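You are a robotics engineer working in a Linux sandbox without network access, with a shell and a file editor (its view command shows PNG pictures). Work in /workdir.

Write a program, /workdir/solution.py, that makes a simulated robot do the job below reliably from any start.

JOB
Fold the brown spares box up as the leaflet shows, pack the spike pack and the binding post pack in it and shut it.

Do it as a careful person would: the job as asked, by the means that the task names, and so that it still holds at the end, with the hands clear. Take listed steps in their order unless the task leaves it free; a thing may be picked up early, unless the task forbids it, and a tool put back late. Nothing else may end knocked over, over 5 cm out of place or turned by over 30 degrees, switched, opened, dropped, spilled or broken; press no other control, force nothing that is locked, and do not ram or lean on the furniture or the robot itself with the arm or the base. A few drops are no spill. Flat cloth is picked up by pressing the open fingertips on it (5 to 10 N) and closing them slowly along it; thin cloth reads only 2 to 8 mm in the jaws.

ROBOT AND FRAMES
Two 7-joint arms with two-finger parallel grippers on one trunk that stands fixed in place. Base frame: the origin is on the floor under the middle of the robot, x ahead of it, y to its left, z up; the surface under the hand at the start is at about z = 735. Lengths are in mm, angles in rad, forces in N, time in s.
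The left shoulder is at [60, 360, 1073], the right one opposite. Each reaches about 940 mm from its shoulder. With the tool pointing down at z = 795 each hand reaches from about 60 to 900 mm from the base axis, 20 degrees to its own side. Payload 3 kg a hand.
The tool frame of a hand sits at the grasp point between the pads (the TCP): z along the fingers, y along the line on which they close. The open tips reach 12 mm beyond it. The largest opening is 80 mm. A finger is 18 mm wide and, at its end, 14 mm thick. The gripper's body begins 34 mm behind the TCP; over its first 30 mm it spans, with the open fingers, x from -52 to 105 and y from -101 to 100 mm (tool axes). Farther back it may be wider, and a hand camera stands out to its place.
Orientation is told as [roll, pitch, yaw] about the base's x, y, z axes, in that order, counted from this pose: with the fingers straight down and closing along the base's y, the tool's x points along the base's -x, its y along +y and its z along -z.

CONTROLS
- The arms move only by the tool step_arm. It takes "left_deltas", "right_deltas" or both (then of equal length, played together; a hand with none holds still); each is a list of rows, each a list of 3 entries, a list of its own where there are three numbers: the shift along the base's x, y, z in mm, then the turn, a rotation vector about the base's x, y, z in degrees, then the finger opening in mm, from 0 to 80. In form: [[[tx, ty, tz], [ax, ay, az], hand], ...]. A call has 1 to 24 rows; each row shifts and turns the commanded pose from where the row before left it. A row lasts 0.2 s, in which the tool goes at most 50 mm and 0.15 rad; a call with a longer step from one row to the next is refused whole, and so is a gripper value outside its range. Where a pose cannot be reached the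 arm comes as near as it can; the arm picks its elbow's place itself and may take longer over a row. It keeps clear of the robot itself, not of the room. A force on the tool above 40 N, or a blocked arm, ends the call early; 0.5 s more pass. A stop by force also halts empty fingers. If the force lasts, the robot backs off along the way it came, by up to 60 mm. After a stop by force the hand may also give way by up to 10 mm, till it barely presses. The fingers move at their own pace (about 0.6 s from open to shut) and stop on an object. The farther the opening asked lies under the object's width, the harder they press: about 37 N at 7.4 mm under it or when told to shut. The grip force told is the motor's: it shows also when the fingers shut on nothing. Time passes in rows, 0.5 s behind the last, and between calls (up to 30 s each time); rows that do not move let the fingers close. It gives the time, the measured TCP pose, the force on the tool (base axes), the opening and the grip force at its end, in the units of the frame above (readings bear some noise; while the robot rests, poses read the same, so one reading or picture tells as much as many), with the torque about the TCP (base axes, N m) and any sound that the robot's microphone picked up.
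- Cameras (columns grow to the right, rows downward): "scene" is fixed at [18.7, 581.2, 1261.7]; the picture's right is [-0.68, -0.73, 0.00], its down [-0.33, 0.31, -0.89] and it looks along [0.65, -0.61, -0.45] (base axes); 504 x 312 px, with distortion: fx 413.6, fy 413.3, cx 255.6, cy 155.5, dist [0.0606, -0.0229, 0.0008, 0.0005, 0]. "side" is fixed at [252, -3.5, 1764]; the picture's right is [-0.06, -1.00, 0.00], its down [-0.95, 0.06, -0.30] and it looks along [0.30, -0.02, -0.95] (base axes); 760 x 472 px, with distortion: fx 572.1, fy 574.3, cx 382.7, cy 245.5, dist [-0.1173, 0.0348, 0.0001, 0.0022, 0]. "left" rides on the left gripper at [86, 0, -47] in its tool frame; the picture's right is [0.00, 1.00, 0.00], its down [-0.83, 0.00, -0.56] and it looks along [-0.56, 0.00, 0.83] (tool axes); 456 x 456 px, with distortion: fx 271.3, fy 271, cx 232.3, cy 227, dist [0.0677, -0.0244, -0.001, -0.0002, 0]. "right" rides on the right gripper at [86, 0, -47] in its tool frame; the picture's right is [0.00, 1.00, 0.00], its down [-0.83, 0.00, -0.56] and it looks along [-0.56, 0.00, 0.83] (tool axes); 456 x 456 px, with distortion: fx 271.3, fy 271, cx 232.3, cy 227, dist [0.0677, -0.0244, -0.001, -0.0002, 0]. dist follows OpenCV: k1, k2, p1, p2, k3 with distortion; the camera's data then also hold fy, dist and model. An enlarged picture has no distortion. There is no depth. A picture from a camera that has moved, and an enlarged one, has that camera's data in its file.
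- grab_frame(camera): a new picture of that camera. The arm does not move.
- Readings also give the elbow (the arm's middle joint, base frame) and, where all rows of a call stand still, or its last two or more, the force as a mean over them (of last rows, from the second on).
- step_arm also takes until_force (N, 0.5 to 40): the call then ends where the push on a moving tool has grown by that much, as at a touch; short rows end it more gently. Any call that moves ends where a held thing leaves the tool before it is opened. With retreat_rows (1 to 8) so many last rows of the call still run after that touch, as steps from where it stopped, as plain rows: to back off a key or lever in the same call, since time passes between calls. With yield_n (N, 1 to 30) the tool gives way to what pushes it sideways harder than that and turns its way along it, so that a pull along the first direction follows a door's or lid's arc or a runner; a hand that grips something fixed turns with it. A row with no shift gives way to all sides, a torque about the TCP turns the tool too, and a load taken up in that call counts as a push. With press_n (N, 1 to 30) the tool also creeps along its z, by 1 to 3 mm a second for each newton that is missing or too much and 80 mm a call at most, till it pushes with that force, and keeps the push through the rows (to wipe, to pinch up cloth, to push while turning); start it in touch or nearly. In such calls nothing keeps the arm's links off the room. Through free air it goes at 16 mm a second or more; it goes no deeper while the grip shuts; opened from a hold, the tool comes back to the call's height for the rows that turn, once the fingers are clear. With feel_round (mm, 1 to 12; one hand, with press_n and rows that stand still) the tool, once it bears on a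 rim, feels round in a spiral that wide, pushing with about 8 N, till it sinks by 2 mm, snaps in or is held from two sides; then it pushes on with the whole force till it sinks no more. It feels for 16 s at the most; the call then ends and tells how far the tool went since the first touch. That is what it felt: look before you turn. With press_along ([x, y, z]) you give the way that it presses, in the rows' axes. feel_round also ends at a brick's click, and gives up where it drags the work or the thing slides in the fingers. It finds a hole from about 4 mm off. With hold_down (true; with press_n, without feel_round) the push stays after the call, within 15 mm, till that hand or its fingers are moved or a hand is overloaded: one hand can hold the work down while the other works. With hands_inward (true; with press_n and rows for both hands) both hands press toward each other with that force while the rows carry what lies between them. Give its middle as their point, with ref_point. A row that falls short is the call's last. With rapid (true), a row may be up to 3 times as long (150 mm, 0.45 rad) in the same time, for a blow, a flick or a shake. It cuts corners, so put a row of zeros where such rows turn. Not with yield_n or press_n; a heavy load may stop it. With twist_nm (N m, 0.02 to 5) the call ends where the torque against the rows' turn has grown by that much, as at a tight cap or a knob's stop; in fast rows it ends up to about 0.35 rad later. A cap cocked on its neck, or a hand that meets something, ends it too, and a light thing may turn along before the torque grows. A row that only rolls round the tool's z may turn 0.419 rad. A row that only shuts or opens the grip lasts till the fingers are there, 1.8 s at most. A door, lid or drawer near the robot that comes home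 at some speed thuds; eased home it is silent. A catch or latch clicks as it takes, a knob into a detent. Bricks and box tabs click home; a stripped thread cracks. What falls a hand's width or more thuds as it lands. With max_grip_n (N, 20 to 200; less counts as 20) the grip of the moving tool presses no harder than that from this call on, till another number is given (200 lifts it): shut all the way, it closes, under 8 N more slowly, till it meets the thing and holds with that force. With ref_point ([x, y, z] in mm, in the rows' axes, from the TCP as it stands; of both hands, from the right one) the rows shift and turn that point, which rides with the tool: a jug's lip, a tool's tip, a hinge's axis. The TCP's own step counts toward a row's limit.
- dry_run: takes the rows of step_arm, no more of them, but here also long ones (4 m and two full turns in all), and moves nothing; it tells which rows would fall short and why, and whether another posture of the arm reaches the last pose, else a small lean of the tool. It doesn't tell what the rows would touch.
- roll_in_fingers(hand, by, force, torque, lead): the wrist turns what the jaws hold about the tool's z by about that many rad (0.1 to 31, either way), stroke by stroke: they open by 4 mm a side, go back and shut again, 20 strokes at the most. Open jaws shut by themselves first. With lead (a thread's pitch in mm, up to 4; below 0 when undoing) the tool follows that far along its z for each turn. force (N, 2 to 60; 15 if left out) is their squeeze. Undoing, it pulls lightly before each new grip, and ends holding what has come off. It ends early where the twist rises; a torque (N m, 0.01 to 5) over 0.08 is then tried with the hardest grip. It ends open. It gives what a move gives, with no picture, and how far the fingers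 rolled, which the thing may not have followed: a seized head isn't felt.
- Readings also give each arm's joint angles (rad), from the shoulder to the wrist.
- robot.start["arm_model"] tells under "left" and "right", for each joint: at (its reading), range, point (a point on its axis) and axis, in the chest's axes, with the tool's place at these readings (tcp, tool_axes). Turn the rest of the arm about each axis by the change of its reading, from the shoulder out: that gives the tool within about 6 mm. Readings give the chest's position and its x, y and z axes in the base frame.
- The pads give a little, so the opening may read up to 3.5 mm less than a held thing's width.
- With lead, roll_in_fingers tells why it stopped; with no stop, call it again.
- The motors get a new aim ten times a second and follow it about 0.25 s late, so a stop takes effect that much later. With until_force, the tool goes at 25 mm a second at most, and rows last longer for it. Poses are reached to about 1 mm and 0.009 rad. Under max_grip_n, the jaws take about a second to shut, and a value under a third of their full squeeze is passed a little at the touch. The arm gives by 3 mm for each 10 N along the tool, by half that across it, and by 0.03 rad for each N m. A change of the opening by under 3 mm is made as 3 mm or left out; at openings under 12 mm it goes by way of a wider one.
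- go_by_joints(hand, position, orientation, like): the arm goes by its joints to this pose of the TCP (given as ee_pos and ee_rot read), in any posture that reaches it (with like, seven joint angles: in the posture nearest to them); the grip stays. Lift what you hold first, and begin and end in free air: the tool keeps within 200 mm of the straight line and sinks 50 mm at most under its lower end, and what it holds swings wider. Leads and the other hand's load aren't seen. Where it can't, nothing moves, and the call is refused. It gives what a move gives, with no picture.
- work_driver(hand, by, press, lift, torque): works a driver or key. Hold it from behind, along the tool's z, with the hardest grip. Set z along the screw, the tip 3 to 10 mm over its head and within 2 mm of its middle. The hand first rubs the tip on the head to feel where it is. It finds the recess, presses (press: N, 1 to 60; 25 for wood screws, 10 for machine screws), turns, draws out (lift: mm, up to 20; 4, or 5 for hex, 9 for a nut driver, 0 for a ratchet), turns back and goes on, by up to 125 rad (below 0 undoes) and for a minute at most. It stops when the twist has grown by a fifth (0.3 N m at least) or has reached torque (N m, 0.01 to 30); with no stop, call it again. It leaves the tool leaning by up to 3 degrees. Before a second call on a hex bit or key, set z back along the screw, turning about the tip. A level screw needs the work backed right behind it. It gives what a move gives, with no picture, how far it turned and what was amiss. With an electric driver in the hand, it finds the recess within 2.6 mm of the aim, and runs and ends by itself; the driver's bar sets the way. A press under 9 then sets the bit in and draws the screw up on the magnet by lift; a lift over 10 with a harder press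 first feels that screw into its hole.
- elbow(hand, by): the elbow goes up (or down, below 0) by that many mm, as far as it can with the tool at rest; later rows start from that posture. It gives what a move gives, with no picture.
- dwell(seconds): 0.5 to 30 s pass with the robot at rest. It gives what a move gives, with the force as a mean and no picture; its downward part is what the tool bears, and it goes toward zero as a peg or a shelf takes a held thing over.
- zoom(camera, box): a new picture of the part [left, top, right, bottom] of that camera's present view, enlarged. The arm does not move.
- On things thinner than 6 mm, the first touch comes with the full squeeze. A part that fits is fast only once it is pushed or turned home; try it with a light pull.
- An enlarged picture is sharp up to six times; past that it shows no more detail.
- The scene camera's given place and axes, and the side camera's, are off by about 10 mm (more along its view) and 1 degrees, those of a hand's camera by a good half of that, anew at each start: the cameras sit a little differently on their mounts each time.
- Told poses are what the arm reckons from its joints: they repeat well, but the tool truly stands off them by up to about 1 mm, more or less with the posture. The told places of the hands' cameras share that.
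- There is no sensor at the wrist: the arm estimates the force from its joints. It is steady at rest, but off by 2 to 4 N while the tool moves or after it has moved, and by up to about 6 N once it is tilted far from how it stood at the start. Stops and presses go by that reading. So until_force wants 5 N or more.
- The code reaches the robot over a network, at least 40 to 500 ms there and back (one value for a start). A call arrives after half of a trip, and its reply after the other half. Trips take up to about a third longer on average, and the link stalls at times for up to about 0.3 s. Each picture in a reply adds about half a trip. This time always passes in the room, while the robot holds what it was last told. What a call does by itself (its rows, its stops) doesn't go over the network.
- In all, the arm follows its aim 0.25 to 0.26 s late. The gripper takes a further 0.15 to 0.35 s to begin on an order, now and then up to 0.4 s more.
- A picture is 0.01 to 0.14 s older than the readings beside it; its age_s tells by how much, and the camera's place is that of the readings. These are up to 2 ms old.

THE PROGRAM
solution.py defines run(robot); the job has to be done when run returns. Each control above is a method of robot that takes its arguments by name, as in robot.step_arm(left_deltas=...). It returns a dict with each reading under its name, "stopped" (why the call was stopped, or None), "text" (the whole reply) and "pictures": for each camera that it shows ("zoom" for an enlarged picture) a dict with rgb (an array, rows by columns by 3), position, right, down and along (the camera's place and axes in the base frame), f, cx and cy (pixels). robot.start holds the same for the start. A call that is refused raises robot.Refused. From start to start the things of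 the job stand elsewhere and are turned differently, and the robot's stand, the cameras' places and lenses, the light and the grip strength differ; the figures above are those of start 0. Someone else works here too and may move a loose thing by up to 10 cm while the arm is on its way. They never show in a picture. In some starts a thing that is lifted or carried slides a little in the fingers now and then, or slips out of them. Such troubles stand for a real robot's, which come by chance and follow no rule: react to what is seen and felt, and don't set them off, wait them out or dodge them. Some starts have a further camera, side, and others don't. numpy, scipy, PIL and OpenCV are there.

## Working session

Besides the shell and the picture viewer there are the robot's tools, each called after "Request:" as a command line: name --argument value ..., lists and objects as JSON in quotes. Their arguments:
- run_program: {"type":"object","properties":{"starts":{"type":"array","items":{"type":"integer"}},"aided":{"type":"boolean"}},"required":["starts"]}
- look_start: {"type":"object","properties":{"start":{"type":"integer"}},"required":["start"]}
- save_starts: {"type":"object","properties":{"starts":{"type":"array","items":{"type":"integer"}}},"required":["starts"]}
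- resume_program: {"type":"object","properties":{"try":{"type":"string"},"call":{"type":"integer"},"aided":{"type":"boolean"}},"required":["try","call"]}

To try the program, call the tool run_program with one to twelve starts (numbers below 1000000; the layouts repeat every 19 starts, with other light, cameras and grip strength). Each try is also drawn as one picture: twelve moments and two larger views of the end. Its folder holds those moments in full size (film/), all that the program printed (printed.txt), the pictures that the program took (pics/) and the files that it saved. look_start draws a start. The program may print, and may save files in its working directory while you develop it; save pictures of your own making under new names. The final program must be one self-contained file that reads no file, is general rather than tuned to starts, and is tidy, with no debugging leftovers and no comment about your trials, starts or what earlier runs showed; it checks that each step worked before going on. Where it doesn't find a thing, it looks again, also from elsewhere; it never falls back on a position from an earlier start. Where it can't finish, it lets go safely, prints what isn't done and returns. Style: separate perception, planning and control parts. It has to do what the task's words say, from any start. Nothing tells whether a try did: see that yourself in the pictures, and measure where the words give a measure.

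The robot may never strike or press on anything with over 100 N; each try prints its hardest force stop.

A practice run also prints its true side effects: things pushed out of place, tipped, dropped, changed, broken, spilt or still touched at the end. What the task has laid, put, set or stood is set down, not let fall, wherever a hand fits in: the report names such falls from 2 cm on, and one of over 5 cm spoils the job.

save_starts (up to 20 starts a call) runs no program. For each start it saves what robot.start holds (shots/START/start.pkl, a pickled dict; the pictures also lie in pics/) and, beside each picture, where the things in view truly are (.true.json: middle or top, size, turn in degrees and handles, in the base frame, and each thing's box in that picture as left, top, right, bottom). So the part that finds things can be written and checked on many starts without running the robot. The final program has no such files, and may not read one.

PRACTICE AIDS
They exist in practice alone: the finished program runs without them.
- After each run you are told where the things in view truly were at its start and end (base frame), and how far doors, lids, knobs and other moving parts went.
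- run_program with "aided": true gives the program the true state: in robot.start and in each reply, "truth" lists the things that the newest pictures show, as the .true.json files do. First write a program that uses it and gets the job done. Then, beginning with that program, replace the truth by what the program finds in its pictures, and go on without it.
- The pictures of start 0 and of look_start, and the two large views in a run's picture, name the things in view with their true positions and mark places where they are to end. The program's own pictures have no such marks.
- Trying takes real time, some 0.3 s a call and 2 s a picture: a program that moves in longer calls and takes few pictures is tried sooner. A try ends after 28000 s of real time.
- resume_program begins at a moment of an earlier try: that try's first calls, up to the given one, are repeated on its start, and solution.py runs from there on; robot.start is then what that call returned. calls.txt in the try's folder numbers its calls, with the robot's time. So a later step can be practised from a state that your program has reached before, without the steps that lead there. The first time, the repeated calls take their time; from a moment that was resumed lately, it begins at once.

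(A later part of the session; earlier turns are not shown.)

```bash
cd /workdir && cat src/c_plan.py
```

```text
# ======================================================================== planning

Stroke = namedtuple('Stroke', 'poses step turn push rest wait guard in_air',
                    defaults=(40.0, 8.0, None, 0, 0.0, None, False))
Stroke.__doc__ = """Poses walked in one go, at most step mm and turn degrees a row.

push: the force that the tool is to put on the work; rest: still rows behind them; wait: seconds behind them;
guard: the force that ends the stroke; in_air: it ends clear of everything."""

REACH = 765.0
ROOM_TO_DRIFT = 22.0
FINGER = 15.0
CREEP_TIME = 8.0
FIRST_BEND = 35.0
PINCH_HEIGHT = 14.5
WING_Y = -208.0
WALL_HEIGHT = WALL + CARD
TRAY_LENGTH = FRONT_Y - BACK_Y + CARD


def flight(*poses, step=40.0):
    return Stroke(poses, step, in_air=True)


def gripping(opening, rest=0, wait=0.0):
    return Stroke([Pose(grip=opening)], rest=rest, wait=wait)


def tool(point, axes, grip=None, at=(0, 0, TIP)):
    """The pose that puts this point of the tool, by default the middle between its tips, on that point."""
    return Pose(vec(*point) - axes @ vec(*at), axes, grip)


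def outward(hand, lean=0.0):
    """Fingers down and closing along X; the camera, and the lean, are away from the other hand."""
    sign = -1 if hand == 'left' else 1
    return rot('x', sign * lean) @ rot('z', sign * 90) @ DOWN


def ray(angle):
    """The direction, as (inward, up), of a panel that is folded by this angle."""
    return vec(-cos(angle), sin(angle))


def outer_face(*links):
    """The spot on the outside of a chain of panels; each link is (length, fold)."""
    spot, angle = vec(0, CARD / 2), 0.0
    for length, fold in links:
        angle += fold
        spot = spot + length * ray(angle)
    return spot + CARD / 2 * ray(angle - 90)


def stretch(hand, point):
    return math.dist(SHOULDER[hand], point[:2])


class Crease(namedtuple('Crease', 'hinge inward length axes behind opening started', defaults=(14.0, 50.0, 9.0))):
    """A crease on the bench and a hand that closes across it. Spots are (inward of the hinge, up).

    In the first bend the inner finger stands so far behind the crease. Once the panel is seen to have started
    by so many degrees, it is folded on with this opening."""

    def outer_pad(self, spot, opening, tilt=0.0):
        inward = vec(*self.inward, 0)
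        turn = rot(np.cross(UP, inward), tilt)
        middle = vec(*self.hinge, spot[1]) + inward * spot[0] + turn @ inward * opening / 2
        return tool(middle, turn @ self.axes, opening)

    def inner_pad(self, spot, opening):
        return self.outer_pad((spot[0] - opening, spot[1]), opening)

    def hover(self, height=70.0):
        return self.outer_pad((-self.length - 7, height), self.length + 14)


def side_crease(sx):
    return Crease((sx * SIDE_X, 20), (-sx, 0), WALL, outward('right'), behind=11.0, opening=80.0, started=7.0)


def wing_crease(sx):
    return Crease((sx * WING_X, WING_Y), (-sx, 0), WING, outward('right'), started=11.5)


FLAP_CREASE = Crease((0, FLAP_Y), (0, 1), FLAP, DOWN)
INNER_WALL_CREASE = Crease((0, 141.5), (0, -1), 51.8, DOWN)

Hold = namedtuple('Hold', 'hand spot lean opening force')
INNER_WALL_HOLD = Hold('left', (0, 163, CARD), 5, 70, 21.0)
EARS_HOLD = Hold('right', (0, -125, CARD), 8, 80, 18.0)
STANDING_HOLD = Hold('left', (0, -129, TRAY_LENGTH), 45, 80, 26.0)
LOOKOUT = {'left': tool((0, 140, 170), outward('left'), 80), 'right': tool((0, -225, 190), outward('right'), 80)}
HIGH_LOOKOUT = {'left': tool((0, 130, 300), outward('left'), 80), 'right': tool((0, -220, 300), outward('right'), 80)}
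TRAY_LOOKOUT = tool((0, 40, 150), outward('left'), 80)
WING_LOOKOUT = tool((0, -310, 150), outward('right', 4), 80)
LID_LOOKOUT = tool((-130, 110, 150), rot('z', -45) @ rot('y', -25) @ DOWN, 80)
BEHIND_LID = tool((0, -370, 270), outward('right', 25), 72)
SEARCH_POINTS = ((420, 190), (560, 260), (560, 60), (330, 280), (330, 40), (680, 200))
SURVEY_POINTS = (((420, 190, 270), (420, -220, 270)), ((560, 120, 270), (560, -300, 270)),
                 ((330, 100, 300), (330, -320, 300)))
CALIBRATION_POSES = ((tool((-90, 150, 130), DOWN), tool((-60, -200, 150), DOWN)),
                     (tool((-40, 120, 250), outward('left')), tool((0, -150, 120), outward('right'))),
                     (tool((-40, 130, 130), outward('left')), LOOKOUT['right']))


FRONT_RAISED, FRONT_LOCKED = (51, 33, 6), (90, 88, 92)
FRONT_UNROLLED = ((0, 0, 0), (8, 8, 5), (25, 15, 5), (50, 10, 6), FRONT_RAISED)
FRONT_ROLLED = (FRONT_RAISED, (52, 55, 10), (52, 57, 50), FRONT_LOCKED)
TRAY_STATES = [(tilt, wall, 0) for wall in range(0, 91, 10) for tilt in {0, wall}]
LID_STATES = [(0, wall, lid) for wall, lid in ((37, 0), (48, 0), (52, 14), (50, 28), (50, 42), (53, 57), (68, 60),
                                               (83, 65), (85, 75), (87, 84), (88, 93))]


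def hold_pose(hold, height):
    """The open fingertips this high over the card."""
    return tool(hold.spot + (FINGER_HALF_WIDTH * sin(hold.lean) + height) * UP, outward(hold.hand, hold.lean),
                hold.opening)


def slide_poses(height):
    return {'left': tool((-35, 160, height), outward('left'), 40), 'right': tool((0, -120, height), outward('right'), 40)}


def work_place(place, edge, reaches):
    """The nearest square place at which the hands reach these points, clear of the bench's edge or well over it."""
    x = edge + (float(np.clip(510 - edge, 170, 188)) if edge <= 450 else 113)
    rows = np.arange(-400.0, 200.0, 2.0)
    excess = [max(REACH, *[stretch(hand, (x + dx, y + dy)) for hand, dx, dy in reaches]) for y in rows]
    return Place(x, float(rows[np.argmin(10 * vec(*excess) + np.abs(rows - place.y))]), 0.0)


TRAY_REACHES = (('right', 113, 20), ('left', 110, 116), ('left', 50, 12))
LID_REACHES = (('left', 0, -128), ('right', 112, WING_Y))


def plan_first_bend(crease):
    """Lift a flat panel's edge: one pad on the edge, the other finger pressing behind the crease, and tilt.

    The grip stays as it is all the way up: fingers that move under this load jerk the edge off the pad."""
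    length, opening = crease.length, crease.length + crease.behind
    crease = crease._replace(hinge=vec(*crease.hinge) + crease.inward)
    inward = vec(*crease.inward, 0)
    push = 7.5 * inward - (20 if crease.inward[0] else 18) * UP
    wrist_give = 1.3 if crease.inward[0] >= 0 else 0.6

    def beside(gap, height):
        return crease.outer_pad((-length - gap, height), opening, -2)

    def pinch(angle):
        edge = outer_face((length, angle))
        rise, run = edge[1] - CARD, crease.behind + FINGER - edge[0]
        span = math.hypot(rise, run) - FINGER
        tilt = math.degrees(math.atan2(rise, run if rise > 0 else opening))
        return Pose(crease.outer_pad(edge + (0, 0.9), span, tilt).position,
                    crease.outer_pad(edge, span, tilt + wrist_give).axes)

    top = pinch(FIRST_BEND).position
    return [flight(beside(6, 45), beside(6, 8), step=25),
            Stroke([beside(6, 0.5), beside(0, 0.5)], 3),
            Stroke([pinch(0)], 3, push=push),
            gripping(opening - 6, rest=1),
            Stroke([pinch(angle) for angle in np.linspace(0, FIRST_BEND, 5)[1:]], 3, 2, push=push, rest=3),
            Stroke([Pose(top + 3 * UP - 2 * inward), Pose(top + 4 * UP - 12 * inward)], 4),
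            gripping(min(opening + 14, 80), rest=2)]


def plan_fold(crease, now, top):
    """Sweep a bent panel over with the outer pad and keep it there, as the card springs back a good third."""
    length = crease.length

    def spot(angle):
        if angle <= 90:
            return outer_face((length - 3.5 * math.sqrt(abs(cos(angle))), angle)) - (0, 7)
        return outer_face((length - 7 - 5 * min(1.0, (angle - 90) / 60), angle))

    def pad(place, tilt=0.0):
        return crease.outer_pad(place, crease.opening, tilt)

    first = max(14.0, now - 12)
    outside = (min(spot(first)[0], outer_face((length, now))[0]) - 8, spot(first)[1] - (2 if first < 20 else 0))
    rising = [pad(spot(angle), -3) for angle in np.linspace(first, 82, 8)] if first < 82 else []
    return [flight(pad((outside[0], length + 18), -3), pad((outside[0], outside[1] + 16), -3), step=20),
            Stroke([pad(outside, -3)] + rising, 4),
            Stroke([pad(spot(angle)) for angle in np.linspace(90, min(top, 140), 6)], 5),
            Stroke([pad(spot(angle)) for angle in np.linspace(min(top, 140), top, 4)], 0.7, wait=CREEP_TIME),
            flight(*[pad(spot(angle)) for angle in np.arange(top, 89, -12)], pad((-22, length - 9)),
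                   pad((-42, length - 12)), pad((-42, length + 28)), step=9)]


def ear_pose(hand, sx, sy, inward, beyond, opening=48, height=17):
    return tool((sx * (SIDE_X - inward), sy * (84 + beyond), height), outward(hand), opening)


def plan_ear(hand, sx, sy):
    """Turn an ear in with the outer pad, then pinch it against its side with the other one.

    A back ear is pinched closer: if it stood out behind, the back wall would jam under it."""
    def at(*spots):
        return [ear_pose(hand, sx, sy, *spot) for spot in spots]

    return [flight(*at((-18, 32, 64, 80), (-18, 32, 64)), step=25),
            Stroke(at((4, 40), (42, 40), (58, 24), (62, 6)), 7),
            Stroke(at((58, 66), (-6, 66)), 15),
            Stroke(at((-6, 40), (-2, 14), (9, -2), (10, -24)), 7),
            gripping(27 if sy > 0 else 23, wait=CREEP_TIME),
            gripping(48, rest=2),
            flight(*at((10, -10), (10, 22), (10, 22, 48, 80)), step=12)]


def side_grip_pose(x, height, grip=None):
    return tool((x, -55, height), outward('right', 18), grip)


def plan_side_grip():
    """Take the near side and bear down on it."""
    at = side_grip_pose
    return [flight(at(-95, 85, 44), at(-95, 40), step=25), Stroke([at(-SIDE_X, 28)], 8),
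            gripping(16, rest=3), gripping(0, rest=5), Stroke([at(-SIDE_X, 23)], 3, rest=2)]


def front_crease(x):
    return Crease((x, FRONT_Y), (0, -1), WALL, DOWN)


def on_inner_wall(wall, top, inner, radius):
    return outer_face((WALL, wall), (WALL_TOP, top), (radius, inner))


def plan_front_wall(is_raised):
    """Ramp the front wall up by the inner wall's end, and bend the inner wall inward, well away from the other hand."""
    def pad(wall, bend, radius, tilt=0.0, x=50, short=0.0):
        spot = on_inner_wall(wall, bend / 2, bend / 2, radius) - short * ray(90 - tilt)
        return front_crease(x).outer_pad(spot, 70, -tilt)

    def low(inward, height):
        return front_crease(0).outer_pad((inward, height), 70, -3)

    under_end = [pad(wall, bend, INNER_WALL, tilt, 0, 9) for wall, bend, tilt in
                 ((2, 20, 6), (7, 28, 15), (13, 34, 24), (20, 38, 25))]
    on_face = [pad(*args) for args in ((30, 42, 39, 25, 0), (40, 44, 38, 20, 10), (52, 46, 37, 10, 22),
                                       (62, 48, 36, 0, 32), (72, 48, 36, 0, 41), (85, 48, 36))]
    if is_raised:
        ramp = [flight(low(-104, 125), low(-104, 60), step=25), Stroke(on_face[1:], 5)]
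    else:
        ramp = [flight(low(-114, 20), step=25), Stroke([low(-114, 1.5), low(-104, 1.5)], 5),
                Stroke(under_end + on_face, 5)]
    return [*ramp,
            Stroke([pad(90, bend, 36) for bend in (55, 70, 85)], 5, wait=6),
            Stroke([pad(wall, bend, 36) for wall, bend in ((80, 70), (60, 55), (40, 35))], 12),
            flight(front_crease(24).inner_pad((-75, 125), 50), step=25)]


def closing(spot, slack):
    """The inner finger on this spot of the inner wall, the outer one on the front wall."""
    return Stroke([front_crease(24).inner_pad(spot, spot[0] + slack)], 4, rest=2)


def plan_roll_over():
    """Roll the inner wall over with the inner finger till the outer one backs the front wall."""
    crease = front_crease(24)
    by_heel = [crease.inner_pad(on_inner_wall(*args) - (FINGER, 0), 50) for args in
               ((45, 38, 7, 36), (55, 44, 8, 36), (70, 53, 9, 36), (85, 64, 11, 37), (90, 72, 13, 37))]
    return [flight(crease.inner_pad((-75, 125), 50), crease.inner_pad((-75, 72), 50), step=25),
            Stroke(by_heel + [crease.inner_pad(on_inner_wall(90, 83, 15, 23), 50)], 5),
            *[closing(on_inner_wall(90, *args), 1.5) for args in ((93.5, 16.5, 25), (100, 25, 28))]]


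def plan_take_over():
    """With the inner wall rolled over already: push the front wall up and bring the inner finger over it."""
    def pad(inward, height, opening=80):
        return front_crease(24).outer_pad((inward, height), opening)

    return [flight(pad(-60, 100), pad(-60, 36), step=25),
            Stroke([pad(-36, 36), pad(-16, 42), pad(-1.5, 45), pad(-1.5, 51)], 5),
            *[Stroke([pad(-1.5, 51, opening)], 4, rest=2) for opening in (66, 54, 44, 37)]]


def plan_fold_down():
    """Close the fingers step by step on their way down, till the tabs meet the floor."""
    return [*[closing(on_inner_wall(90, 98, *args), 2.5) for args in ((26, 33), (35, 39), (46, 42), (55, 42))],
            *[Stroke([wall_pinch(PINCH_HEIGHT, opening, 0, opening)], 4, rest=3) for opening in (22, 17, 12)]]


def wall_pinch(height, span=10.0, tilt=1.0, grip=0.0):
    """The outer pad on the front wall, with the fingers this far apart."""
    return front_crease(24).outer_pad((-1.5, height), span, tilt)._replace(grip=grip)


def plan_tab_nudge(span):
    """Grip anew and rock outward: that lifts the tabs off the floor, and the walls close by a few mm."""
    return [Stroke([wall_pinch(PINCH_HEIGHT, span, -3, span + 3)], 4, rest=2),
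            Stroke([wall_pinch(PINCH_HEIGHT, span, 3, span + 3)], 4, 4),
            gripping(0, rest=4),
            Stroke([wall_pinch(PINCH_HEIGHT + 1, span - closed, tilt) for closed, tilt in ((1, -1), (3, -6))], 4, 2, rest=4)]


def plan_tab_push():
    return [Stroke([wall_pinch(PINCH_HEIGHT, 10, tilt)], 4, 2, rest=3) for tilt in (-2, 3)] + [
        Stroke([wall_pinch(height)], 2, rest=3) for height in (11, 8, 5, 2, -1)]


def plan_front_grip(height):
    return [flight(wall_pinch(62, grip=44), step=25), Stroke([wall_pinch(height, grip=44)], 8, guard=14),
            gripping(16, rest=3), gripping(0, rest=4), Stroke([wall_pinch(height)], push=-20 * UP, step=3, rest=2)]


def seating_pose(height):
    return tool((0, EAR_Y, height), DOWN, 0)


def tray_pose(tilt, height=20.0, grip=None):
    """Across the front wall, at this height over the floor, with the tray tipped about the back wall's crease."""
    turn, hinge = rot('x', tilt), vec(0, BACK_Y, CARD / 2)
    return tool(hinge + turn @ (vec(0, EAR_Y, height) - hinge), turn @ DOWN, grip)


def plan_tray_grip(tilt):
    return [flight(tray_pose(tilt, 65, 44), step=25), Stroke([tray_pose(tilt)], 8, guard=14),
            gripping(16, rest=2), gripping(0, rest=2)]


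def plan_tipping(tilt, goal):
    """Turn the tray about the back wall's crease; the bench keeps the back wall and the lid level."""
    return [Stroke([tray_pose(tilt)], 6, 1),
            Stroke([tray_pose(angle) for angle in np.linspace(tilt, goal, 16)[1:]], 10, 3.1, rest=2)]


def on_lid(wall, lid, radius=LID):
    """A point in the middle of the lid's outside."""
    inward, up = outer_face((BACK_Y - LID_Y, wall), (radius, lid))
    return vec(0, BACK_Y + inward, up)


def wall_top_pose(height, lean=30.0):
    return tool((0, 92, height), outward('left', lean), 40, at=(FINGER_HALF_WIDTH, 0, TIP))


def plan_wall_top_hold():
    return [flight(wall_top_pose(110), wall_top_pose(60), step=25), Stroke([wall_top_pose(48)], 3)]


def lid_push(point, tilt, overlap=0.0, yaw=85.0, edge=FINGER_HALF_WIDTH):
    """One finger of the open hand on this point of the lid, with the other one a little off the lid."""
    axes = rot('x', tilt) @ rot('z', yaw) @ rot('x', -4) @ DOWN
    return tool(point, axes, 72, at=(-edge, (72 + FINGER) / 2, TIP - overlap))


def plan_lid_raise():
    """Push the lid from behind till the back wall stands."""
    by_end = [lid_push(on_lid(wall, lid, 162), lean, 12) for wall, lid, lean in
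              ((16, 10, 45), (23, 14, 41), (33, 17, 33), (46, 21, 23))]
    by_face = [lid_push(on_lid(*args), 15) for args in ((55, 25, 148), (68, 28, 140), (80, 30, 125), (90, 35, 110))]
    return [flight(lid_push((0, -340, 200), 30), lid_push((0, -312, 92), 45, 12), step=25),
            Stroke(by_end + by_face, 10)]


def near_hinge(angle, yaw=85.0, edge=FINGER_HALF_WIDTH):
    return lid_push(on_lid(89.5, angle - 89.5, 67 + edge), 22, 0, yaw, edge)


def plan_lid_takeover():
    """Slide down the lid to near its hinge, while the box still has its stop."""
    return [Stroke([near_hinge(128)], 5, 3)]


def plan_lid_lowering():
    """Bring the lid down till its wings are in, and turn the hand about its fingertip, as sliding drags the box."""
    return [Stroke([near_hinge(angle) for angle in range(134, 159, 6)], 5),
            Stroke([near_hinge(158, yaw, 0) for yaw in np.linspace(85, 0, 12)], 8, rest=1, in_air=True)]


def straddle(tilt, y=-89.5, height=44.0):
    """One finger backs the back wall; the other, on the lid, sets how far it is down."""
    return tool((0, y, height), rot('x', tilt) @ DOWN, 72, at=(0, -36, TIP))


def flap_push(y, height, lean):
    return tool((0, y, height), outward('left', lean), 40, at=(-FINGER_HALF_WIDTH, 0, TIP))


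def plan_flap_sweep(tilt):
    """The right hand sets the lid's height; the left one sweeps the flap's tip behind the front wall."""
    sweep = [flap_push(*args) for args in ((100, 66, 0), (92, 64, 3), (84, 62, 8), (78, 61, 12), (73, 61, 12))]
    return [('right', [Stroke([straddle(29, -95, 43), straddle(29), straddle(tilt)], 3, 3)]),
            ('left', [flight(flap_push(118, 110, 0), flap_push(112, 68, 0), step=25), Stroke(sweep, 3)])]


def plan_tucking():
    """The right hand lets the lid down, and the left one leaves the flap once its tip is behind the front wall."""
    return [('right', [Stroke([straddle(tilt)], turn=2) for tilt in (21, 17)]),
            ('left', [Stroke([flap_push(90, 64, 12)], 6)]),
            ('right', [Stroke([straddle(tilt)], turn=2) for tilt in (13, 9, 6)]),
            ('left', [flight(flap_push(130, 130, 12), step=30)]),
            ('right', [flight(straddle(6, -96, 52), step=4), flight(straddle(6, -96, 150))])]


def spot_in_box(others):
    """The corner of the floor that lies farthest from the packs that are in the box."""
    spots = [vec(x, y, 0) for y in (20, -31) for x in (31, -31)]
    return max(spots, key=lambda spot: min((math.dist(spot, other) for other in others), default=0))


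def leaves_room_for_lid(points):
    """Whether these points lie inside of where the wings and the flap come down."""
    return bool(np.all(np.abs(points[:, :2] - (0, -6)) < (80, 76)))


def pack_pose(place, height, grip=None):
    """The left hand across a pack at this place. It leans toward its shoulder where the pack is far from it."""
    away = vec(*place[:2]) - SHOULDER['left']
    lean = rot((away[1], -away[0], 0), float(np.clip((np.linalg.norm(away) - REACH) / 4.5, 0, 22)))
    return tool((place.x, place.y, height), lean @ rot('z', place.yaw) @ DOWN, grip)


def grasp_height(place, opening):
    """How high the middle of the tips has to stay for the lower finger to clear the bench."""
    rise = np.abs(pack_pose(place, 0).axes[2, :2]) @ (FINGER_HALF_WIDTH, opening / 2 + FINGER)
    return float(np.clip(rise + 1.5, 6, 15))


def facing_robot(place):
    """Of the two ways to name a pack's turn, the one with which the camera is toward the robot or the left."""
    return place._replace(yaw=wrap(place.yaw + 30, 180) - 30)


def gap_to(area, points):
    """How far these points stay outside a rectangle (half width, from, to); below 0 inside."""
    half, low, high = area
    return np.maximum(np.abs(points[..., 0]) - half, np.maximum(low - points[..., 1], points[..., 1] - high)).min(axis=-1)


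BLANK_AREAS = ((155, -355, 155), (105, -355, 208))
FOLDING_AREAS = ((178, -380, 172), (105, -380, 232))
TRAY_AREA = (130, -380, 128)


def room_needed(now, tray_place, lid_place):
    """The areas, each with its frame, that the card and the fingers will pass over."""
    shares = np.linspace(0, 1, 6)
    return ([(now.toward(tray_place, share), area) for share in shares for area in BLANK_AREAS]
            + [(tray_place, area) for area in FOLDING_AREAS]
            + [(tray_place.toward(lid_place, share), TRAY_AREA) for share in shares])


def pack_rim(name, place):
    length, width, _ = PACK_SIZE[name]
    return place.to_base(cuboid(np.linspace(-length / 2, length / 2, 4), (-width / 2, 0, width / 2), (0,)))


def room_left(rims, needed):
    return np.min([gap_to(area, frame.from_base(rims)) for frame, area in needed], axis=0)


def parking_place(name, place, needed, bench, others, farthest):
    """The nearest place for a pack that is out of the way, within reach, and with room for the hand round it."""
    places = [Place(x, y, yaw) for x in np.arange(bench.edge + 60, farthest, 12.0)
              for y in np.arange(-100.0, 460.0, 12.0) for yaw in (0.0, -90.0)]
    centres = vec(*[p[:2] for p in places])
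    margins = [room_left(np.array([pack_rim(name, p) for p in places]), needed) - 18,
               REACH - 15 - np.linalg.norm(centres - SHOULDER['left'], axis=1),
               bench.room(centres) - 125,
               *[np.linalg.norm(centres - other[:2], axis=1) - 115 for other in others]]
    cost = np.linalg.norm(centres - place[:2], axis=1) - 20 * np.minimum(margins, 0).sum(axis=0)
    return places[int(np.argmin(cost))]
```

```bash
cd /workdir && cat src/d_ctl.py src/z_dev.py
```

```text
# ======================================================================== control

GRIP_LIMIT = 21.0
GIVE = 0.40
HAND_SPACING = 250.0
PARKING = {'left': (430.0, 470.0, 1020.0), 'right': (430.0, -470.0, 1020.0)}


class Trouble(Exception):
    """A move was stopped, or a step did not give what it should."""


class Touch(Trouble):
    """A guarded move has met something."""


class Arms:
    """Plays strokes as rows and keeps track of what the arms were told."""

    def __init__(self, robot):
        self.robot = robot
        self.reading = robot.start
        self.aim = {hand: Pose(grip=float(np.clip(round(self.opening(hand)), 0, 80))) for hand in HANDS}
        self.anchor(*HANDS)

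    def pose(self, hand):
        axes = Rotation.from_euler('xyz', self.reading[hand + '_ee_rot']).as_matrix() @ DOWN
        return Pose(vec(*self.reading[hand + '_ee_pos']), axes)

    def force(self, hand):
        return vec(*self.reading[hand + '_force'])

    def opening(self, hand):
        return self.reading[hand + '_opening']

    def anchor(self, *hands):
        """Count further moves from the measured pose: right in free air, and after a stop."""
        for hand in hands:
            self.aim[hand] = self.pose(hand)._replace(grip=self.aim[hand].grip)

    def wait(self, seconds):
        self.reading = self.robot.dwell(seconds=seconds)

    def stages(self, paths, step, turn):
        """Cut the hands' paths, which are walked side by side, into poses one row apart."""
        last = {hand: self.aim[hand] for hand in paths}
        stages = []
        for poses in zip(*paths.values()):
            legs = {}
            for hand, pose in zip(paths, poses):
                start = last[hand]
                last[hand] = Pose(*(old if new is None else new for old, new in zip(start, pose)))
                legs[hand] = (start, last[hand].position - start.position,
                              Rotation.from_matrix(last[hand].axes @ start.axes.T).as_rotvec())
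            count = max(max(math.ceil(np.linalg.norm(shift) / step), math.ceil(math.degrees(np.linalg.norm(spin)) / turn))
                        for _, shift, spin in legs.values())
            for share in np.linspace(0, 1, max(count, 1) + 1)[1:]:
                stages.append({hand: Pose(start.position + share * shift, cv2.Rodrigues(share * spin)[0] @ start.axes,
                                          last[hand].grip) for hand, (start, shift, spin) in legs.items()})
        return stages

    def play(self, stages, guard):
        arguments = {'until_force': guard} if guard else {}
        for stage in stages:
            for hand, pose in stage.items():
                spin = Rotation.from_matrix(pose.axes @ self.aim[hand].axes.T).as_rotvec(degrees=True)
                arguments.setdefault(hand + '_deltas', []).append(
                    [(pose.position - self.aim[hand].position).tolist(), spin.tolist(), float(np.clip(pose.grip, 0, 80))])
                self.aim[hand] = pose
        self.reading = self.robot.step_arm(max_grip_n=GRIP_LIMIT, **arguments)
        return self.reading['stopped'] or ('out of reach' if 'out of reach' in self.reading['text'] else None)

    def move(self, paths, step=40.0, turn=8.0, guard=None):
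        """Walk paths in the base frame. Card that slips off a finger stops a call; the move then goes on."""
        stages = self.stages(paths, step, turn)
        for _ in range(6):
            stopped = None
            while stages and not (stopped := self.play(stages[:24], guard)):
                stages = stages[24:]
            if not stopped:
                return
            if stopped == 'out of reach':
                self.anchor(*paths)
                if all(math.dist(pose.position, self.aim[hand].position) < 15 for hand, pose in stages[-1].items()):
                    return
                raise Trouble('the arm does not get there')
            idle = {hand: self.aim[hand] for hand in HANDS if hand not in paths}
            self.anchor(*HANDS)
            if 'left the tool' not in stopped:
                raise (Touch if guard else Trouble)(stopped)
            row = re.search(r'stopped in row (\d+)', self.reading['text'])
            stages = [{**idle, **stage} for stage in stages[min(int(row.group(1)) if row else 1, len(stages)) - 1:]]
            stages[:1] = self.stages({hand: [pose] for hand, pose in stages[0].items()}, step, turn)
        raise Trouble('the move was stopped again and again')

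    @staticmethod
    def pushing(hand, pose, force):
        """The aim with which the tool pushes with this force at this pose: it lies deeper by what the arm gives."""
        out = vec(*(pose.position[:2] - SHOULDER[hand]), 0)
        length = np.linalg.norm(out)
        frame = np.column_stack([out / length, np.cross(UP, out / length), UP])
        give = vec((0.39, 0, 0.126), (0, 0.5, 0), (0.126, 0, 0.08 + 0.00068 * max(length, 460)))
        return pose._replace(position=pose.position + frame @ give @ frame.T @ force)

    def follow(self, hand, place, strokes):
        """Play strokes that are planned in the frame of this place."""
        for stroke in strokes:
            poses = [place.carry(pose) for pose in stroke.poses]
            if stroke.push is not None:
                poses = [self.pushing(hand, pose, place.axes @ stroke.push) for pose in poses]
            self.move({hand: poses + [Pose()] * stroke.rest}, stroke.step, stroke.turn, stroke.guard)
            if stroke.wait:
                self.wait(stroke.wait)
            if stroke.in_air:
                self.anchor(hand)

    def fly(self, place, poses):
        """Both hands, or one, through free air."""
        self.move({hand: [place.carry(pose)] for hand, pose in poses.items()})
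        self.anchor(*poses)

    def shift(self, hand, offset, step=3.0):
        self.move({hand: [Pose(self.aim[hand].position + offset), Pose(), Pose()]}, step)

    def rise(self, hand, height):
        """Straight up, till the fingertips are at least this high over the bench."""
        position = self.aim[hand].position
        if position[2] < BENCH_Z + TIP + height:
            self.move({hand: [Pose(vec(*position[:2], BENCH_Z + TIP + height))]}, 25)
            self.anchor(hand)

    def withdraw(self, hand, distance):
        """Back along the fingers."""
        aim = self.aim[hand]
        self.move({hand: [Pose(aim.position - distance * aim.axes[:, 2])]}, 10)
        self.anchor(hand)

    def make_room(self):
        """The left hand goes to its side till both hands can turn freely."""
        left, right = (self.aim[hand].position for hand in HANDS)
        if left[1] < right[1] + HAND_SPACING:
            self.move({'left': [Pose(vec(left[0], right[1] + HAND_SPACING, left[2]))]}, 25)
            self.anchor('left')

    def lift_elbow(self, hand):
        """Put an elbow that has drifted in toward the other arm back up."""
        out = vec(*(self.aim[hand].position[:2] - SHOULDER[hand]), 0)
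        inward = np.cross(UP, out / np.linalg.norm(out)) * (-1 if hand == 'left' else 1)
        if (vec(*self.reading[hand + '_elbow']) - vec(*SHOULDER[hand], 0)) @ inward > 50:
            self.reading = self.robot.elbow(hand=hand, by=150)
            self.anchor(hand)

    def is_twisted(self, hand):
        """Whether the shoulder has gone over to its other posture, in which it soon meets its limits."""
        joints = self.reading[hand + '_joint angles']
        return abs(joints[2]) > (1.2 if joints[1] < 0 else 1.6)

    def park(self, hand):
        """Take a hand aside and give its arm the plain posture, with the elbow up."""
        position = PARKING[hand]
        turn = math.atan2(position[1] - SHOULDER[hand][1], position[0] - SHOULDER[hand][0])
        self.rise(hand, 150)
        self.move({hand: [Pose(vec(*position), DOWN)]})
        with suppress(self.robot.Refused):
            self.reading = self.robot.go_by_joints(hand=hand, position=list(position), orientation=[0, 0, 0],
                                                   like=[turn, -0.3, 0, 2.5, 0, 1.0, turn])
        self.anchor(hand)

    def lower(self, hand, height):
        """Straight down, till the hand meets something or the fingertips are this high over the bench."""
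        with suppress(Touch):
            self.move({hand: [Pose(vec(*self.aim[hand].position[:2], BENCH_Z + TIP + height))]}, 5, guard=9)

    def open_up(self, hand):
        """Take the push off the hand, then open its fingers clear of what they held."""
        opened = Pose(grip=max(self.aim[hand].grip, self.opening(hand) + 24))
        self.move({hand: [Pose(self.pose(hand).position), Pose(), opened] + [Pose()] * 3}, 5)

    def bear_down(self, hand, place, pose, force):
        """From just above, press on what lies at this pose, and trim the push by feel."""
        unloaded = self.force(hand)[2]
        self.follow(hand, place, [Stroke([pose], 3, push=-force * UP, rest=2)])
        for _ in range(2):
            missing = force - (self.force(hand)[2] - unloaded)
            if abs(missing) < 2.5:
                return
            self.shift(hand, -UP * np.clip(GIVE * missing, -4, 4))
        if self.force(hand)[2] - unloaded < force / 2:
            raise Trouble('the hand found nothing to press on')

    def solids(self, seen_from):
        for hand in HANDS:
            pose = self.pose(hand)
            for solid in hand_solids(self.opening(hand), hand != seen_from):
                yield solid @ pose.axes.T + pose.position

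    def picture(self, hand):
        return self.robot.grab_frame(camera=hand)['pictures'][hand]




# ======================================================================== DEV HARNESS
import pickle, base64, time, traceback
SH={'left side':'far side','right side':'near side','left front ear':'far front ear','right front ear':'near front ear','left back ear':'far back ear','right back ear':'near back ear','front wall':'front wall','wall top':'wall top','inner wall':'inner wall','back wall':'back wall','lid':'lid','lid flap':'flap','left lid wing':'far wing','right lid wing':'near wing'}
AB={'far side':'FS','near side':'NS','far front ear':'FF','near front ear':'NF','far back ear':'FB','near back ear':'NB','front wall':'FW','wall top':'WT','inner wall':'IW','back wall':'BW','lid':'LID','flap':'FL','far wing':'FWG','near wing':'NWG'}
PIV={'far side':(91.5,0),'near side':(-91.5,0),'front wall':(0,86.7),'back wall':(0,-86),'lid':(0,-137),'flap':(0,-300),'wall top':(0,138),'inner wall':(0,145),'far wing':(87,-220),'near wing':(-87,-220)}
_print=print
LOG=open('log.txt','w'); JL=open('joints.txt','w'); TX=open('texts.txt','w')
def print(*a): _print(*a); log('PRINT',*a)
def log(*a): _print(*a,file=LOG); LOG.flush()
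class Spy:
    def __init__(s,r,n0): s.r=r; s.Refused=r.Refused; s.n=n0; s.T={}; s.fresh=set(); s.start=r.start; s.job=None; s.clock=0; s.tilt={}; s.note(r.start)
    def note(s,r):
        s.fresh=set(); s.clock=r.get('clock',s.clock)
        for t in r.get('truth') or []:
            k=t['name'].replace('brown spares box ',''); k=SH.get(k,k); s.T[k]=t; s.fresh.add(k)
    def true_place(s):
        T=s.T
        if 'brown spares box' not in T: return None
        tipped=T['brown spares box']['centre'][2]>742
        a,w=([],[]) if tipped else ([(0,0.3)],[T['brown spares box']['centre'][:2]])
        for k,p in PIV.items():
            if k in s.fresh and T[k]['pivot'][2]<(750 if tipped else 738.5) and (not tipped or p[1]<0): a.append(p); w.append(T[k]['pivot'][:2])
        if tipped and len(a)<3: return getattr(s,'last_place',None) if 'last_place' in s.__dict__ else None
        a=np.array(a,float); w=np.array(w,float); da=a-a.mean(0); dw=w-w.mean(0); y0=T['brown spares box']['yaw']-180
        H=np.array([np.sum(da*dw),np.sum(da[:,0]*dw[:,1]-da[:,1]*dw[:,0])])+(0 if tipped else 1e4)*vec(cos(y0),sin(y0))
        yaw=math.degrees(math.atan2(H[1],H[0]))
        s.last_place=Place(*(w.mean(0)-rot('z',yaw)[:2,:2]@a.mean(0)),yaw); return s.last_place
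    def ang(s): return ' '.join(f"{AB[k]}{'=' if k in s.fresh else '~'}{s.T[k]['now']:.0f}" for k in AB if k in s.T and abs(s.T[k]['now'])>1.5)
    def __getattr__(s,name):
        f=getattr(s.r,name)
        def g(**k):
            r=f(**k); s.n+=1; s.note(r)
            if name in('step_arm','dwell','elbow','go_by_joints'):
                p=s.true_place() or s.job.box.place or BASE; out=f'[{s.n}] {r["clock"]:.0f}s'
                for h in HANDS:
                    if h+'_deltas' in k or name!='step_arm':
                        R=Rotation.from_euler('xyz',r[h+'_ee_rot']).as_matrix()@DOWN
                        q=p.from_base(vec(*r[h+'_ee_pos'])+R[:,2]*12); F=p.axes.T@vec(*r[h+'_force'])
                        out+=' %s(%.0f,%.0f,%.1f) F%.0f,%.0f,%.0f w%.0f g%.0f'%(h[0].upper(),*q,*F,r[h+'_opening'],r[h+'_grasp_force'])
                        s.tilt[h]=(math.degrees(math.asin(R[2,1])),float(vec(*r[h+'_torque'])@R[:,0]))
                log('   ',out,'|',s.ang(),'| box %.0f %.0f %.1f'%p,*(['z%.0f'%zb,'hz%.1f'%(s.T.get('back wall',{}).get('pivot',[0,0,736])[2]-736.5)] if (zb:=s.T.get('brown spares box',{}).get('centre',[0,0,0])[2]-736)>1.5 else []))
                for ln in r['text'].split('\n'):
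                    if re.search('stopped|heard|out of reach|short|clear of|near as|other arm|limit of|joint limit',ln) and 'stops so far' not in ln: log('    !!',ln[:200])
                JL.write(f"{s.n} "+' '.join(h[0]+str(r[h+'_elbow'])+str(r[h+'_joint angles']) for h in HANDS)+'\n'); JL.flush()
                TX.write(f"==== {s.n}\n"+r['text']+'\n'); TX.flush()
            return r
        return g
class DevJob(Job):
    def __init__(s,r): super().__init__(r); s.spy=r; r.job=s; s.meta=[]
    def view(s,hand):
        v=super().view(hand); v.n=s.spy.n
        s.meta.append(dict(n=s.spy.n,hand=hand,solids=np.array(list(s.arms.solids(hand))),mount=s.cameras[hand].mount.copy(),cast=s.cameras[hand].cast,card_tone=s.cameras[hand].card_tone,place=s.box.place and tuple(s.box.place),folds=dict(s.box.folds),doubt=dict(s.box.doubt),true=s.spy.true_place() and tuple(s.spy.true_place()),tf={k:s.spy.T[k]['now'] for k in AB if k in s.spy.T},packs={k:(*s.spy.T[k]['centre'],s.spy.T[k]['yaw']) for k in PACK_SIZE if k in s.spy.T}))
        return v
    def report(s,tag):
        t=s.spy.true_place(); p=s.box.place
        e='err %.1f %.1f %.1f'%(p.x-t.x,p.y-t.y,p.yaw-t.yaw) if t and p else ''
        fo=' '.join(f"{AB[k]}{s.box.folds[k]:.0f}"+(f"/{s.spy.T[k]['now']:.0f}" if k in s.spy.T else '') for k in AB if s.box.doubt[k]>0)+(' TILT%.0f'%s.box.folds['floor'] if s.box.folds['floor'] else '')
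        log(f'  [{s.spy.n}] {tag} at %.0f %.0f %.1f'%(p or BASE),e,'q',' '.join('%.2f'%q for q in QS),fo); QS.clear()
    def look(s,hands,*c):
        try: return super().look(hands,*c)
        finally: s.report('LOOK '+''.join(h[0] for h in hands))
    def see_pack(s,v,name):
        f=super().see_pack(v,name); t=s.spy.T.get(name)
        if f: log('    pack',v.n,name[:5],np.round(f[0]),'miss %.1f'%f[1],t and (t['centre'],wrap(t['yaw'],180)))
        return f
QS=[]
_fit=BoxEstimate.fit
def fit(self,*a,**k):
    q=_fit(self,*a,**k); QS.append(q); return q
BoxEstimate.fit=fit
def get_state(j): return dict(cams={h:(c.mount,c.cast,c.card_tone) for h,c in j.cameras.items()},place=j.box.place and tuple(j.box.place),folds=j.box.folds,doubt=j.box.doubt,bench=j.bench and (j.bench.edge,np.minimum(j.bench.distance,250).astype(np.uint8)),packs={k:tuple(v) for k,v in j.packs.items()},holding={h:(v if isinstance(v,str) else tuple(v)) for h,v in j.holding.items()},aim={h:tuple(v) for h,v in j.arms.aim.items()},T=j.spy.T,fs=j.front_states)
def set_state(j,d):
    for h,(m,c,*t) in d['cams'].items(): j.cameras[h].mount,j.cameras[h].cast,j.cameras[h].card_tone=m,c,(t or [.56])[0]
    j.front_states=d.get('fs',j.front_states)
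    j.box.place=Place(*d['place']); j.box.folds={'floor':0.0,**d['folds']}; j.box.doubt={'floor':0.0,**d['doubt']}
    j.bench=Bench.__new__(Bench); j.bench.edge,j.bench.distance=d['bench'][0],d['bench'][1].astype(float)
    j.packs={k:Place(*v) for k,v in d['packs'].items()}; j.holding={h:(v if isinstance(v,str) else Hold(*v)) for h,v in d['holding'].items()}
    j.arms.aim={h:Pose(*v) for h,v in d['aim'].items()}; j.spy.T={**d['T'],**j.spy.T}
def run(robot):
    import zlib
    first,n0=(RESUME[0],RESUME[1]) if RESUME else (0,0)
    spy=Spy(robot,n0)
    if 'left_ee_pos' not in spy.start: spy.start=robot.dwell(seconds=.5); spy.n+=1
    job=DevJob(spy)
    if RESUME: set_state(job,pickle.loads(zlib.decompress(base64.b64decode(RESUME[2]))))
    steps=job.steps()
    try:
        for i,(name,step) in enumerate(steps):
            if i<first: continue
            if i>LAST: break
            if i: pickle.dump((i,spy.n,get_state(job)),open(f'state{i}.pkl','wb'))
            log(f'==== {i} {name} call {spy.n}'); step(); job.report('end of step')
            if i==0 and not RESUME: log('  edge',job.bench.edge,'mounts',[c.mount.round(1) for c in job.cameras.values()],'tray',job.work_place())
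        else: print('DONE',spy.clock); job.back_off()
    except (Trouble,robot.Refused) as e:
        print(f'FAILED in {i} {name}: {e}'[:200]); job.back_off()
    except Exception:
        print(traceback.format_exc()[-700:])
    finally: pickle.dump(job.meta,open('meta.pkl','wb'))
```

```bash
cd /workdir && sed -n 1,340p src/e_job.py
```

```text
# ======================================================================== the job

GOOD_FIT = 0.5
TRIES = 6
FOLDING_TRIES = 12
FRONT = ('front wall', 'wall top', 'inner wall')
BACK = ('floor', 'back wall', 'lid')


def angles(name, low, high, step=4.0):
    return [{name: angle} for angle in np.arange(low, high + 0.1, step)]


class Job:
    """The steps of the job. Each looks before it acts, checks what came of it and tries again if need be."""

    def __init__(self, robot):
        self.arms = Arms(robot)
        self.cameras = {hand: Camera() for hand in HANDS}
        self.box = BoxEstimate()
        self.bench = None
        self.packs = {}
        self.holding = {}
        self.front_states = FRONT_UNROLLED

    def steps(self):
        return [('find the blank', self.survey),
                ('lay the blank square', self.lay_out),
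                ('fold the sides up', self.fold_sides),
                ('fold the ears in', self.fold_ears),
                ('roll the front wall over and lock its tabs', self.lock_front),
                ('fold the back wall up', self.fold_back),
                ('fold the flap and the wings', self.fold_lid_rims),
                ('set the tray on its floor', self.level_tray),
                ('pack the two packs', self.pack_all),
                ('shut the lid', self.shut)]

    def attempt(self, what, *actions):
        """Whether these actions went through; after trouble both hands let go."""
        try:
            for action in actions:
                action()
        except Trouble as trouble:
            print(f'{what}: {trouble}')
            self.back_off()
            return False
        return True

    def repeat(self, what, is_done, action, check, tries=TRIES):
        """Act and check till it is done. After trouble the check alone says how things stand."""
        for _ in range(tries):
            if is_done():
                return
            if not (self.attempt(what, action, check) or any(self.attempt(what, check) for _ in range(3))):
                raise Trouble(f'{what}: the result could not be made out')
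        if not is_done():
            raise Trouble(f'{what}: no success in {tries} tries')

    # ---------------------------------------------------------------- looking

    def view(self, hand):
        return View(self.cameras[hand], self.arms.picture(hand), list(self.arms.solids(hand)))

    def look(self, hands, *choices):
        """Update the box from the cameras of these hands, as they stand; each choice lists angles to pick from."""
        views = [self.view(hand) for hand in hands]
        place, folds = self.box.place, dict(self.box.folds)
        for anywhere in (False, True):
            if anywhere:
                self.box.search(views, place.yaw + np.arange(-40, 41, 4))
                self.box.fit(views, (24, 14, 7))
            for _ in range(2 if choices else 1):
                for options in choices:
                    self.box.choose(views, options)
                fit = self.box.fit(views)
            if fit >= GOOD_FIT:
                return views
            self.box.place, self.box.folds = place, dict(folds)
        raise Trouble('the box is not where and how it was expected')

    def look_from(self, poses, *choices):
        """Look from these poses over the box; if it is not made out, look again from higher up."""
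        for hand in poses:
            self.arms.rise(hand, 110)
        self.arms.fly(self.box.place, poses)
        try:
            views = self.look(list(poses), *choices)
        except Trouble:
            self.back_off()
            for hand in HANDS:
                self.arms.rise(hand, 270)
            self.arms.fly(self.box.place, HIGH_LOOKOUT)
            views = self.look(HANDS, *choices)
        self.note_packs(views)

    def overlook(self, *choices):
        """Look from above with each hand that is free."""
        poses = {**LOOKOUT, 'right': BEHIND_LID} if self.lid_angle() > 10 else LOOKOUT
        self.look_from({hand: poses[hand] for hand in HANDS if hand not in self.holding}, *choices)

    def approach(self, hand, pose):
        """Hover at a pose in the box's frame and look again, till the box is found where it was expected."""
        self.let_go(hand)
        self.arms.rise(hand, 90)
        for _ in range(TRIES):
            place = self.box.place
            self.do(hand, [flight(pose)])
            if self.arms.is_twisted(hand):
                self.arms.park(hand)
                self.do(hand, [flight(pose)])
            self.arms.lift_elbow(hand)
            self.look([hand])
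            if math.dist(place[:2], self.box.place[:2]) < 12 and abs(place.yaw - self.box.place.yaw) < 5:
                return
        raise Trouble('the box does not stay in its place')

    # ---------------------------------------------------------------- holding

    def do(self, hand, strokes):
        self.arms.follow(hand, self.box.place, strokes)

    def take_turns(self, turns):
        for hand, strokes in turns:
            self.do(hand, strokes)

    def hold(self, hold):
        """Press the card on the bench with the open fingertips."""
        if self.holding.get(hold.hand) == hold:
            return
        self.approach(hold.hand, hold_pose(hold, 100))
        self.check_place()
        self.press(hold)

    def press(self, hold):
        self.do(hold.hand, [flight(hold_pose(hold, 8), step=25)])
        self.holding[hold.hand] = hold
        self.arms.bear_down(hold.hand, self.box.place, hold_pose(hold, 0), hold.force)

    def grip_side(self):
        if self.holding.get('right') == 'side':
            return
        self.approach('right', side_grip_pose(-95, 110, 44))
        self.check_place()
        self.holding['right'] = 'side'
        self.do('right', plan_side_grip())
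        if not 1.0 < self.arms.opening('right') < 9:
            raise Trouble('the side is not in the fingers')

    def grip_front(self):
        if self.holding.get('left') == 'front wall':
            return
        self.approach('left', wall_pinch(110, grip=44))
        self.holding['left'] = 'front wall'
        packed = any(self.floor_at(place) for place in self.packs.values())
        self.do('left', plan_front_grip(32.0 if packed else PINCH_HEIGHT))
        self.check_wall_grip('left')

    def grip_tray(self):
        """The right hand takes the front wall, however far the tray is tipped."""
        self.let_go('right')
        if self.is_standing():
            self.arms.rise('right', 150)
            if self.arms.is_twisted('right'):
                self.arms.park('right')
            self.do('right', [flight(tray_pose(90, 260, 44))])
        else:
            self.let_go('left')
            for hand in HANDS:
                self.arms.park(hand)
            self.do('right', [flight(tray_pose(self.box.folds['floor'], 260, 44))])
            self.approach('right', tray_pose(self.box.folds['floor'], 120, 44))
        self.holding['right'] = 'tray'
        self.do('right', plan_tray_grip(self.box.folds['floor']))
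        self.check_wall_grip('right')

    def check_wall_grip(self, hand):
        if not 5 < self.arms.opening(hand) < 13:
            raise Trouble('the front wall is not in the fingers')

    def hold_wall_top(self):
        self.approach('left', wall_top_pose(130, 0))
        self.check_place(2 * ROOM_TO_DRIFT)
        self.holding['left'] = 'wall top'
        self.do('left', plan_wall_top_hold())

    def let_go(self, *hands):
        for hand in hands:
            held = self.holding.pop(hand, None)
            if held in PACK_SIZE and self.arms.opening(hand) > 15:
                self.arms.lower(hand, 6)
            if held == 'flap':
                self.arms.shift(hand, 40 * self.box.place.axes[:, 1], 6)
            if held is not None or self.arms.aim[hand].grip < 30:
                self.arms.open_up(hand)
                if held in ('tray', STANDING_HOLD):
                    self.arms.withdraw(hand, 80)
                self.arms.rise(hand, 90)

    def back_off(self):
        """Both hands let go and rise, a free one first; the left one makes room."""
        for hand in sorted(HANDS, key=self.holding.__contains__):
            for _ in range(2):
                with suppress(Trouble):
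                    self.let_go(hand)
                    self.arms.rise(hand, 110)
                    if hand == 'left':
                        self.arms.make_room()
        if self.lid_angle() > 10:
            with suppress(Trouble):
                self.go_behind_lid()

    def go_behind_lid(self):
        self.arms.rise('right', 270)
        self.arms.fly(self.box.place, {'right': BEHIND_LID})

    # ---------------------------------------------------------------- finding and laying out

    def survey(self):
        for points in SURVEY_POINTS:
            self.cameras = {hand: Camera() for hand in HANDS}
            self.arms.fly(BASE, {hand: tool(point, DOWN, 80) for hand, point in zip(HANDS, points)})
            views = [self.view(hand) for hand in HANDS]
            self.box.search(views, range(-90, 91, 4))
            if self.box.fit(views, (24, 14, 7, 4)) < 0.15:
                continue
            for poses in CALIBRATION_POSES:
                self.arms.fly(self.box.place, dict(zip(HANDS, poses)))
                views += [self.view(hand) for hand in HANDS]
            for camera in self.cameras.values():
                camera.learn_colours([view for view in views if view.camera is camera], self.box.solids())
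            if self.box.fit(views, cameras=list(self.cameras.values())) > 0.72:
                self.bench = Bench(views, self.box.solids())
                self.note_packs(views)
                return
        raise Trouble('the blank was not found')

    def is_locked(self):
        return self.box.folds['front wall'] > 80

    def work_place(self):
        return work_place(self.box.place, self.bench.edge, LID_REACHES if self.is_locked() else TRAY_REACHES)

    def is_in_place(self, slack=6.0):
        place, goal = self.box.place, self.work_place()
        return abs(place.x - goal.x) < slack and abs(place.y - goal.y) < 2 * slack and abs(place.yaw) < slack / 2

    def check_place(self, slack=ROOM_TO_DRIFT):
        if not self.is_in_place(slack):
            raise Trouble('the box has left its place')

    def pack_to_move(self):
        """A pack, if any, that lies where room is needed or where the hand cannot stand upright, and a place for it."""
        for name in PACK_SIZE:
            if name not in self.packs:
                self.search_pack(name)
        goal = self.work_place()
        needed = room_needed(self.box.place, goal, work_place(goal, self.bench.edge, LID_REACHES))
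        for name, place in sorted(self.packs.items(), key=lambda item: -item[1].y):
            if room_left(pack_rim(name, place), needed) < 6 or stretch('left', place) > REACH:
                others = [self.packs[other] for other in PACK_SIZE if other != name]
                spot = parking_place(name, place, needed, self.bench, others, goal.x + 130)
                if math.dist(spot[:2], place[:2]) > 8 or abs(wrap(spot.yaw - place.yaw, 180)) > 15:
                    return name, spot
        return None

    def lay_out(self, slack=6.0):
        """Move the packs out of the way, and slide the blank square to where both hands reach all of it."""
        for _ in range(2 * TRIES):
            try:
                if errand := self.pack_to_move():
                    name, spot = errand
                    self.put(name, self.pick(name), spot, 38.0)
                elif self.is_in_place(slack):
                    return
                else:
                    self.slide(self.work_place())
            except Trouble as trouble:
                print(f'laying out: {trouble}')
                self.back_off()
            self.attempt('laying out', self.overlook)
        self.check_place()

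    def slide(self, goal):
        """Drag the blank under the fingertips of both hands; it lags behind them by about a quarter."""
        self.back_off()
        before = self.box.place
        self.look_from(slide_poses(110))
        place = self.box.place
        if math.dist(before[:2], place[:2]) > 12:
            return

        def pressed(frames):
            return {hand: [self.arms.pushing(hand, frame.carry(pose), -8 * UP) for frame in frames]
                    for hand, pose in slide_poses(CARD).items()}

        self.arms.fly(place, slide_poses(30))
        self.arms.fly(place, slide_poses(10))
        self.arms.move(pressed([place]), 3)
        places = [place.toward(goal, share) for share in np.linspace(0, 1.25, 7)[1:]]
        self.arms.move(pressed(places), 2.2, 2)
        self.box.place = goal
        self.arms.fly(places[-1], slide_poses(60))

    def draw_tray(self, slack=6.0):
        """Draw the tray by its front wall to where the left hand reaches the back wall."""
        for _ in range(TRIES):
            if self.is_in_place(slack):
                return
            self.grip_front()
            self.let_go('right')
            place, goal, aim = self.box.place, self.work_place(), self.arms.aim['left']
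            held = Pose(place.from_base(aim.position), place.axes.T @ aim.axes)
            self.arms.move({'left': [goal.carry(held), Pose(), Pose()]}, 6, 1)
            self.box.place = goal
            self.overlook()

    # ---------------------------------------------------------------- the packs

    def floor_at(self, place):
        inside = gap_to((SIDE_X, BACK_Y, FRONT_Y), self.box.place.from_base(place.origin)[None]) < 0
        return CARD if inside else 0.0

    def see_pack(self, view, name):
        found = find_pack(view, name)
        if found and self.floor_at(found.place):
            found = find_pack(view, name, CARD)
        if found and found.place.x > self.bench.edge and stretch('left', found.place) < REACH + 200:
            return found
        return None

    def note_packs(self, views):
        """A pack that is seen from afar near its known place keeps that place."""
        for name in PACK_SIZE:
            found = [item for view in views if (item := self.see_pack(view, name))]
            if found:
                place = min(found, key=lambda item: item.miss).place
                if name not in self.packs or math.dist(place[:2], self.packs[name][:2]) > 15:
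                    self.packs[name] = facing_robot(place)

    def search_pack(self, name):
```

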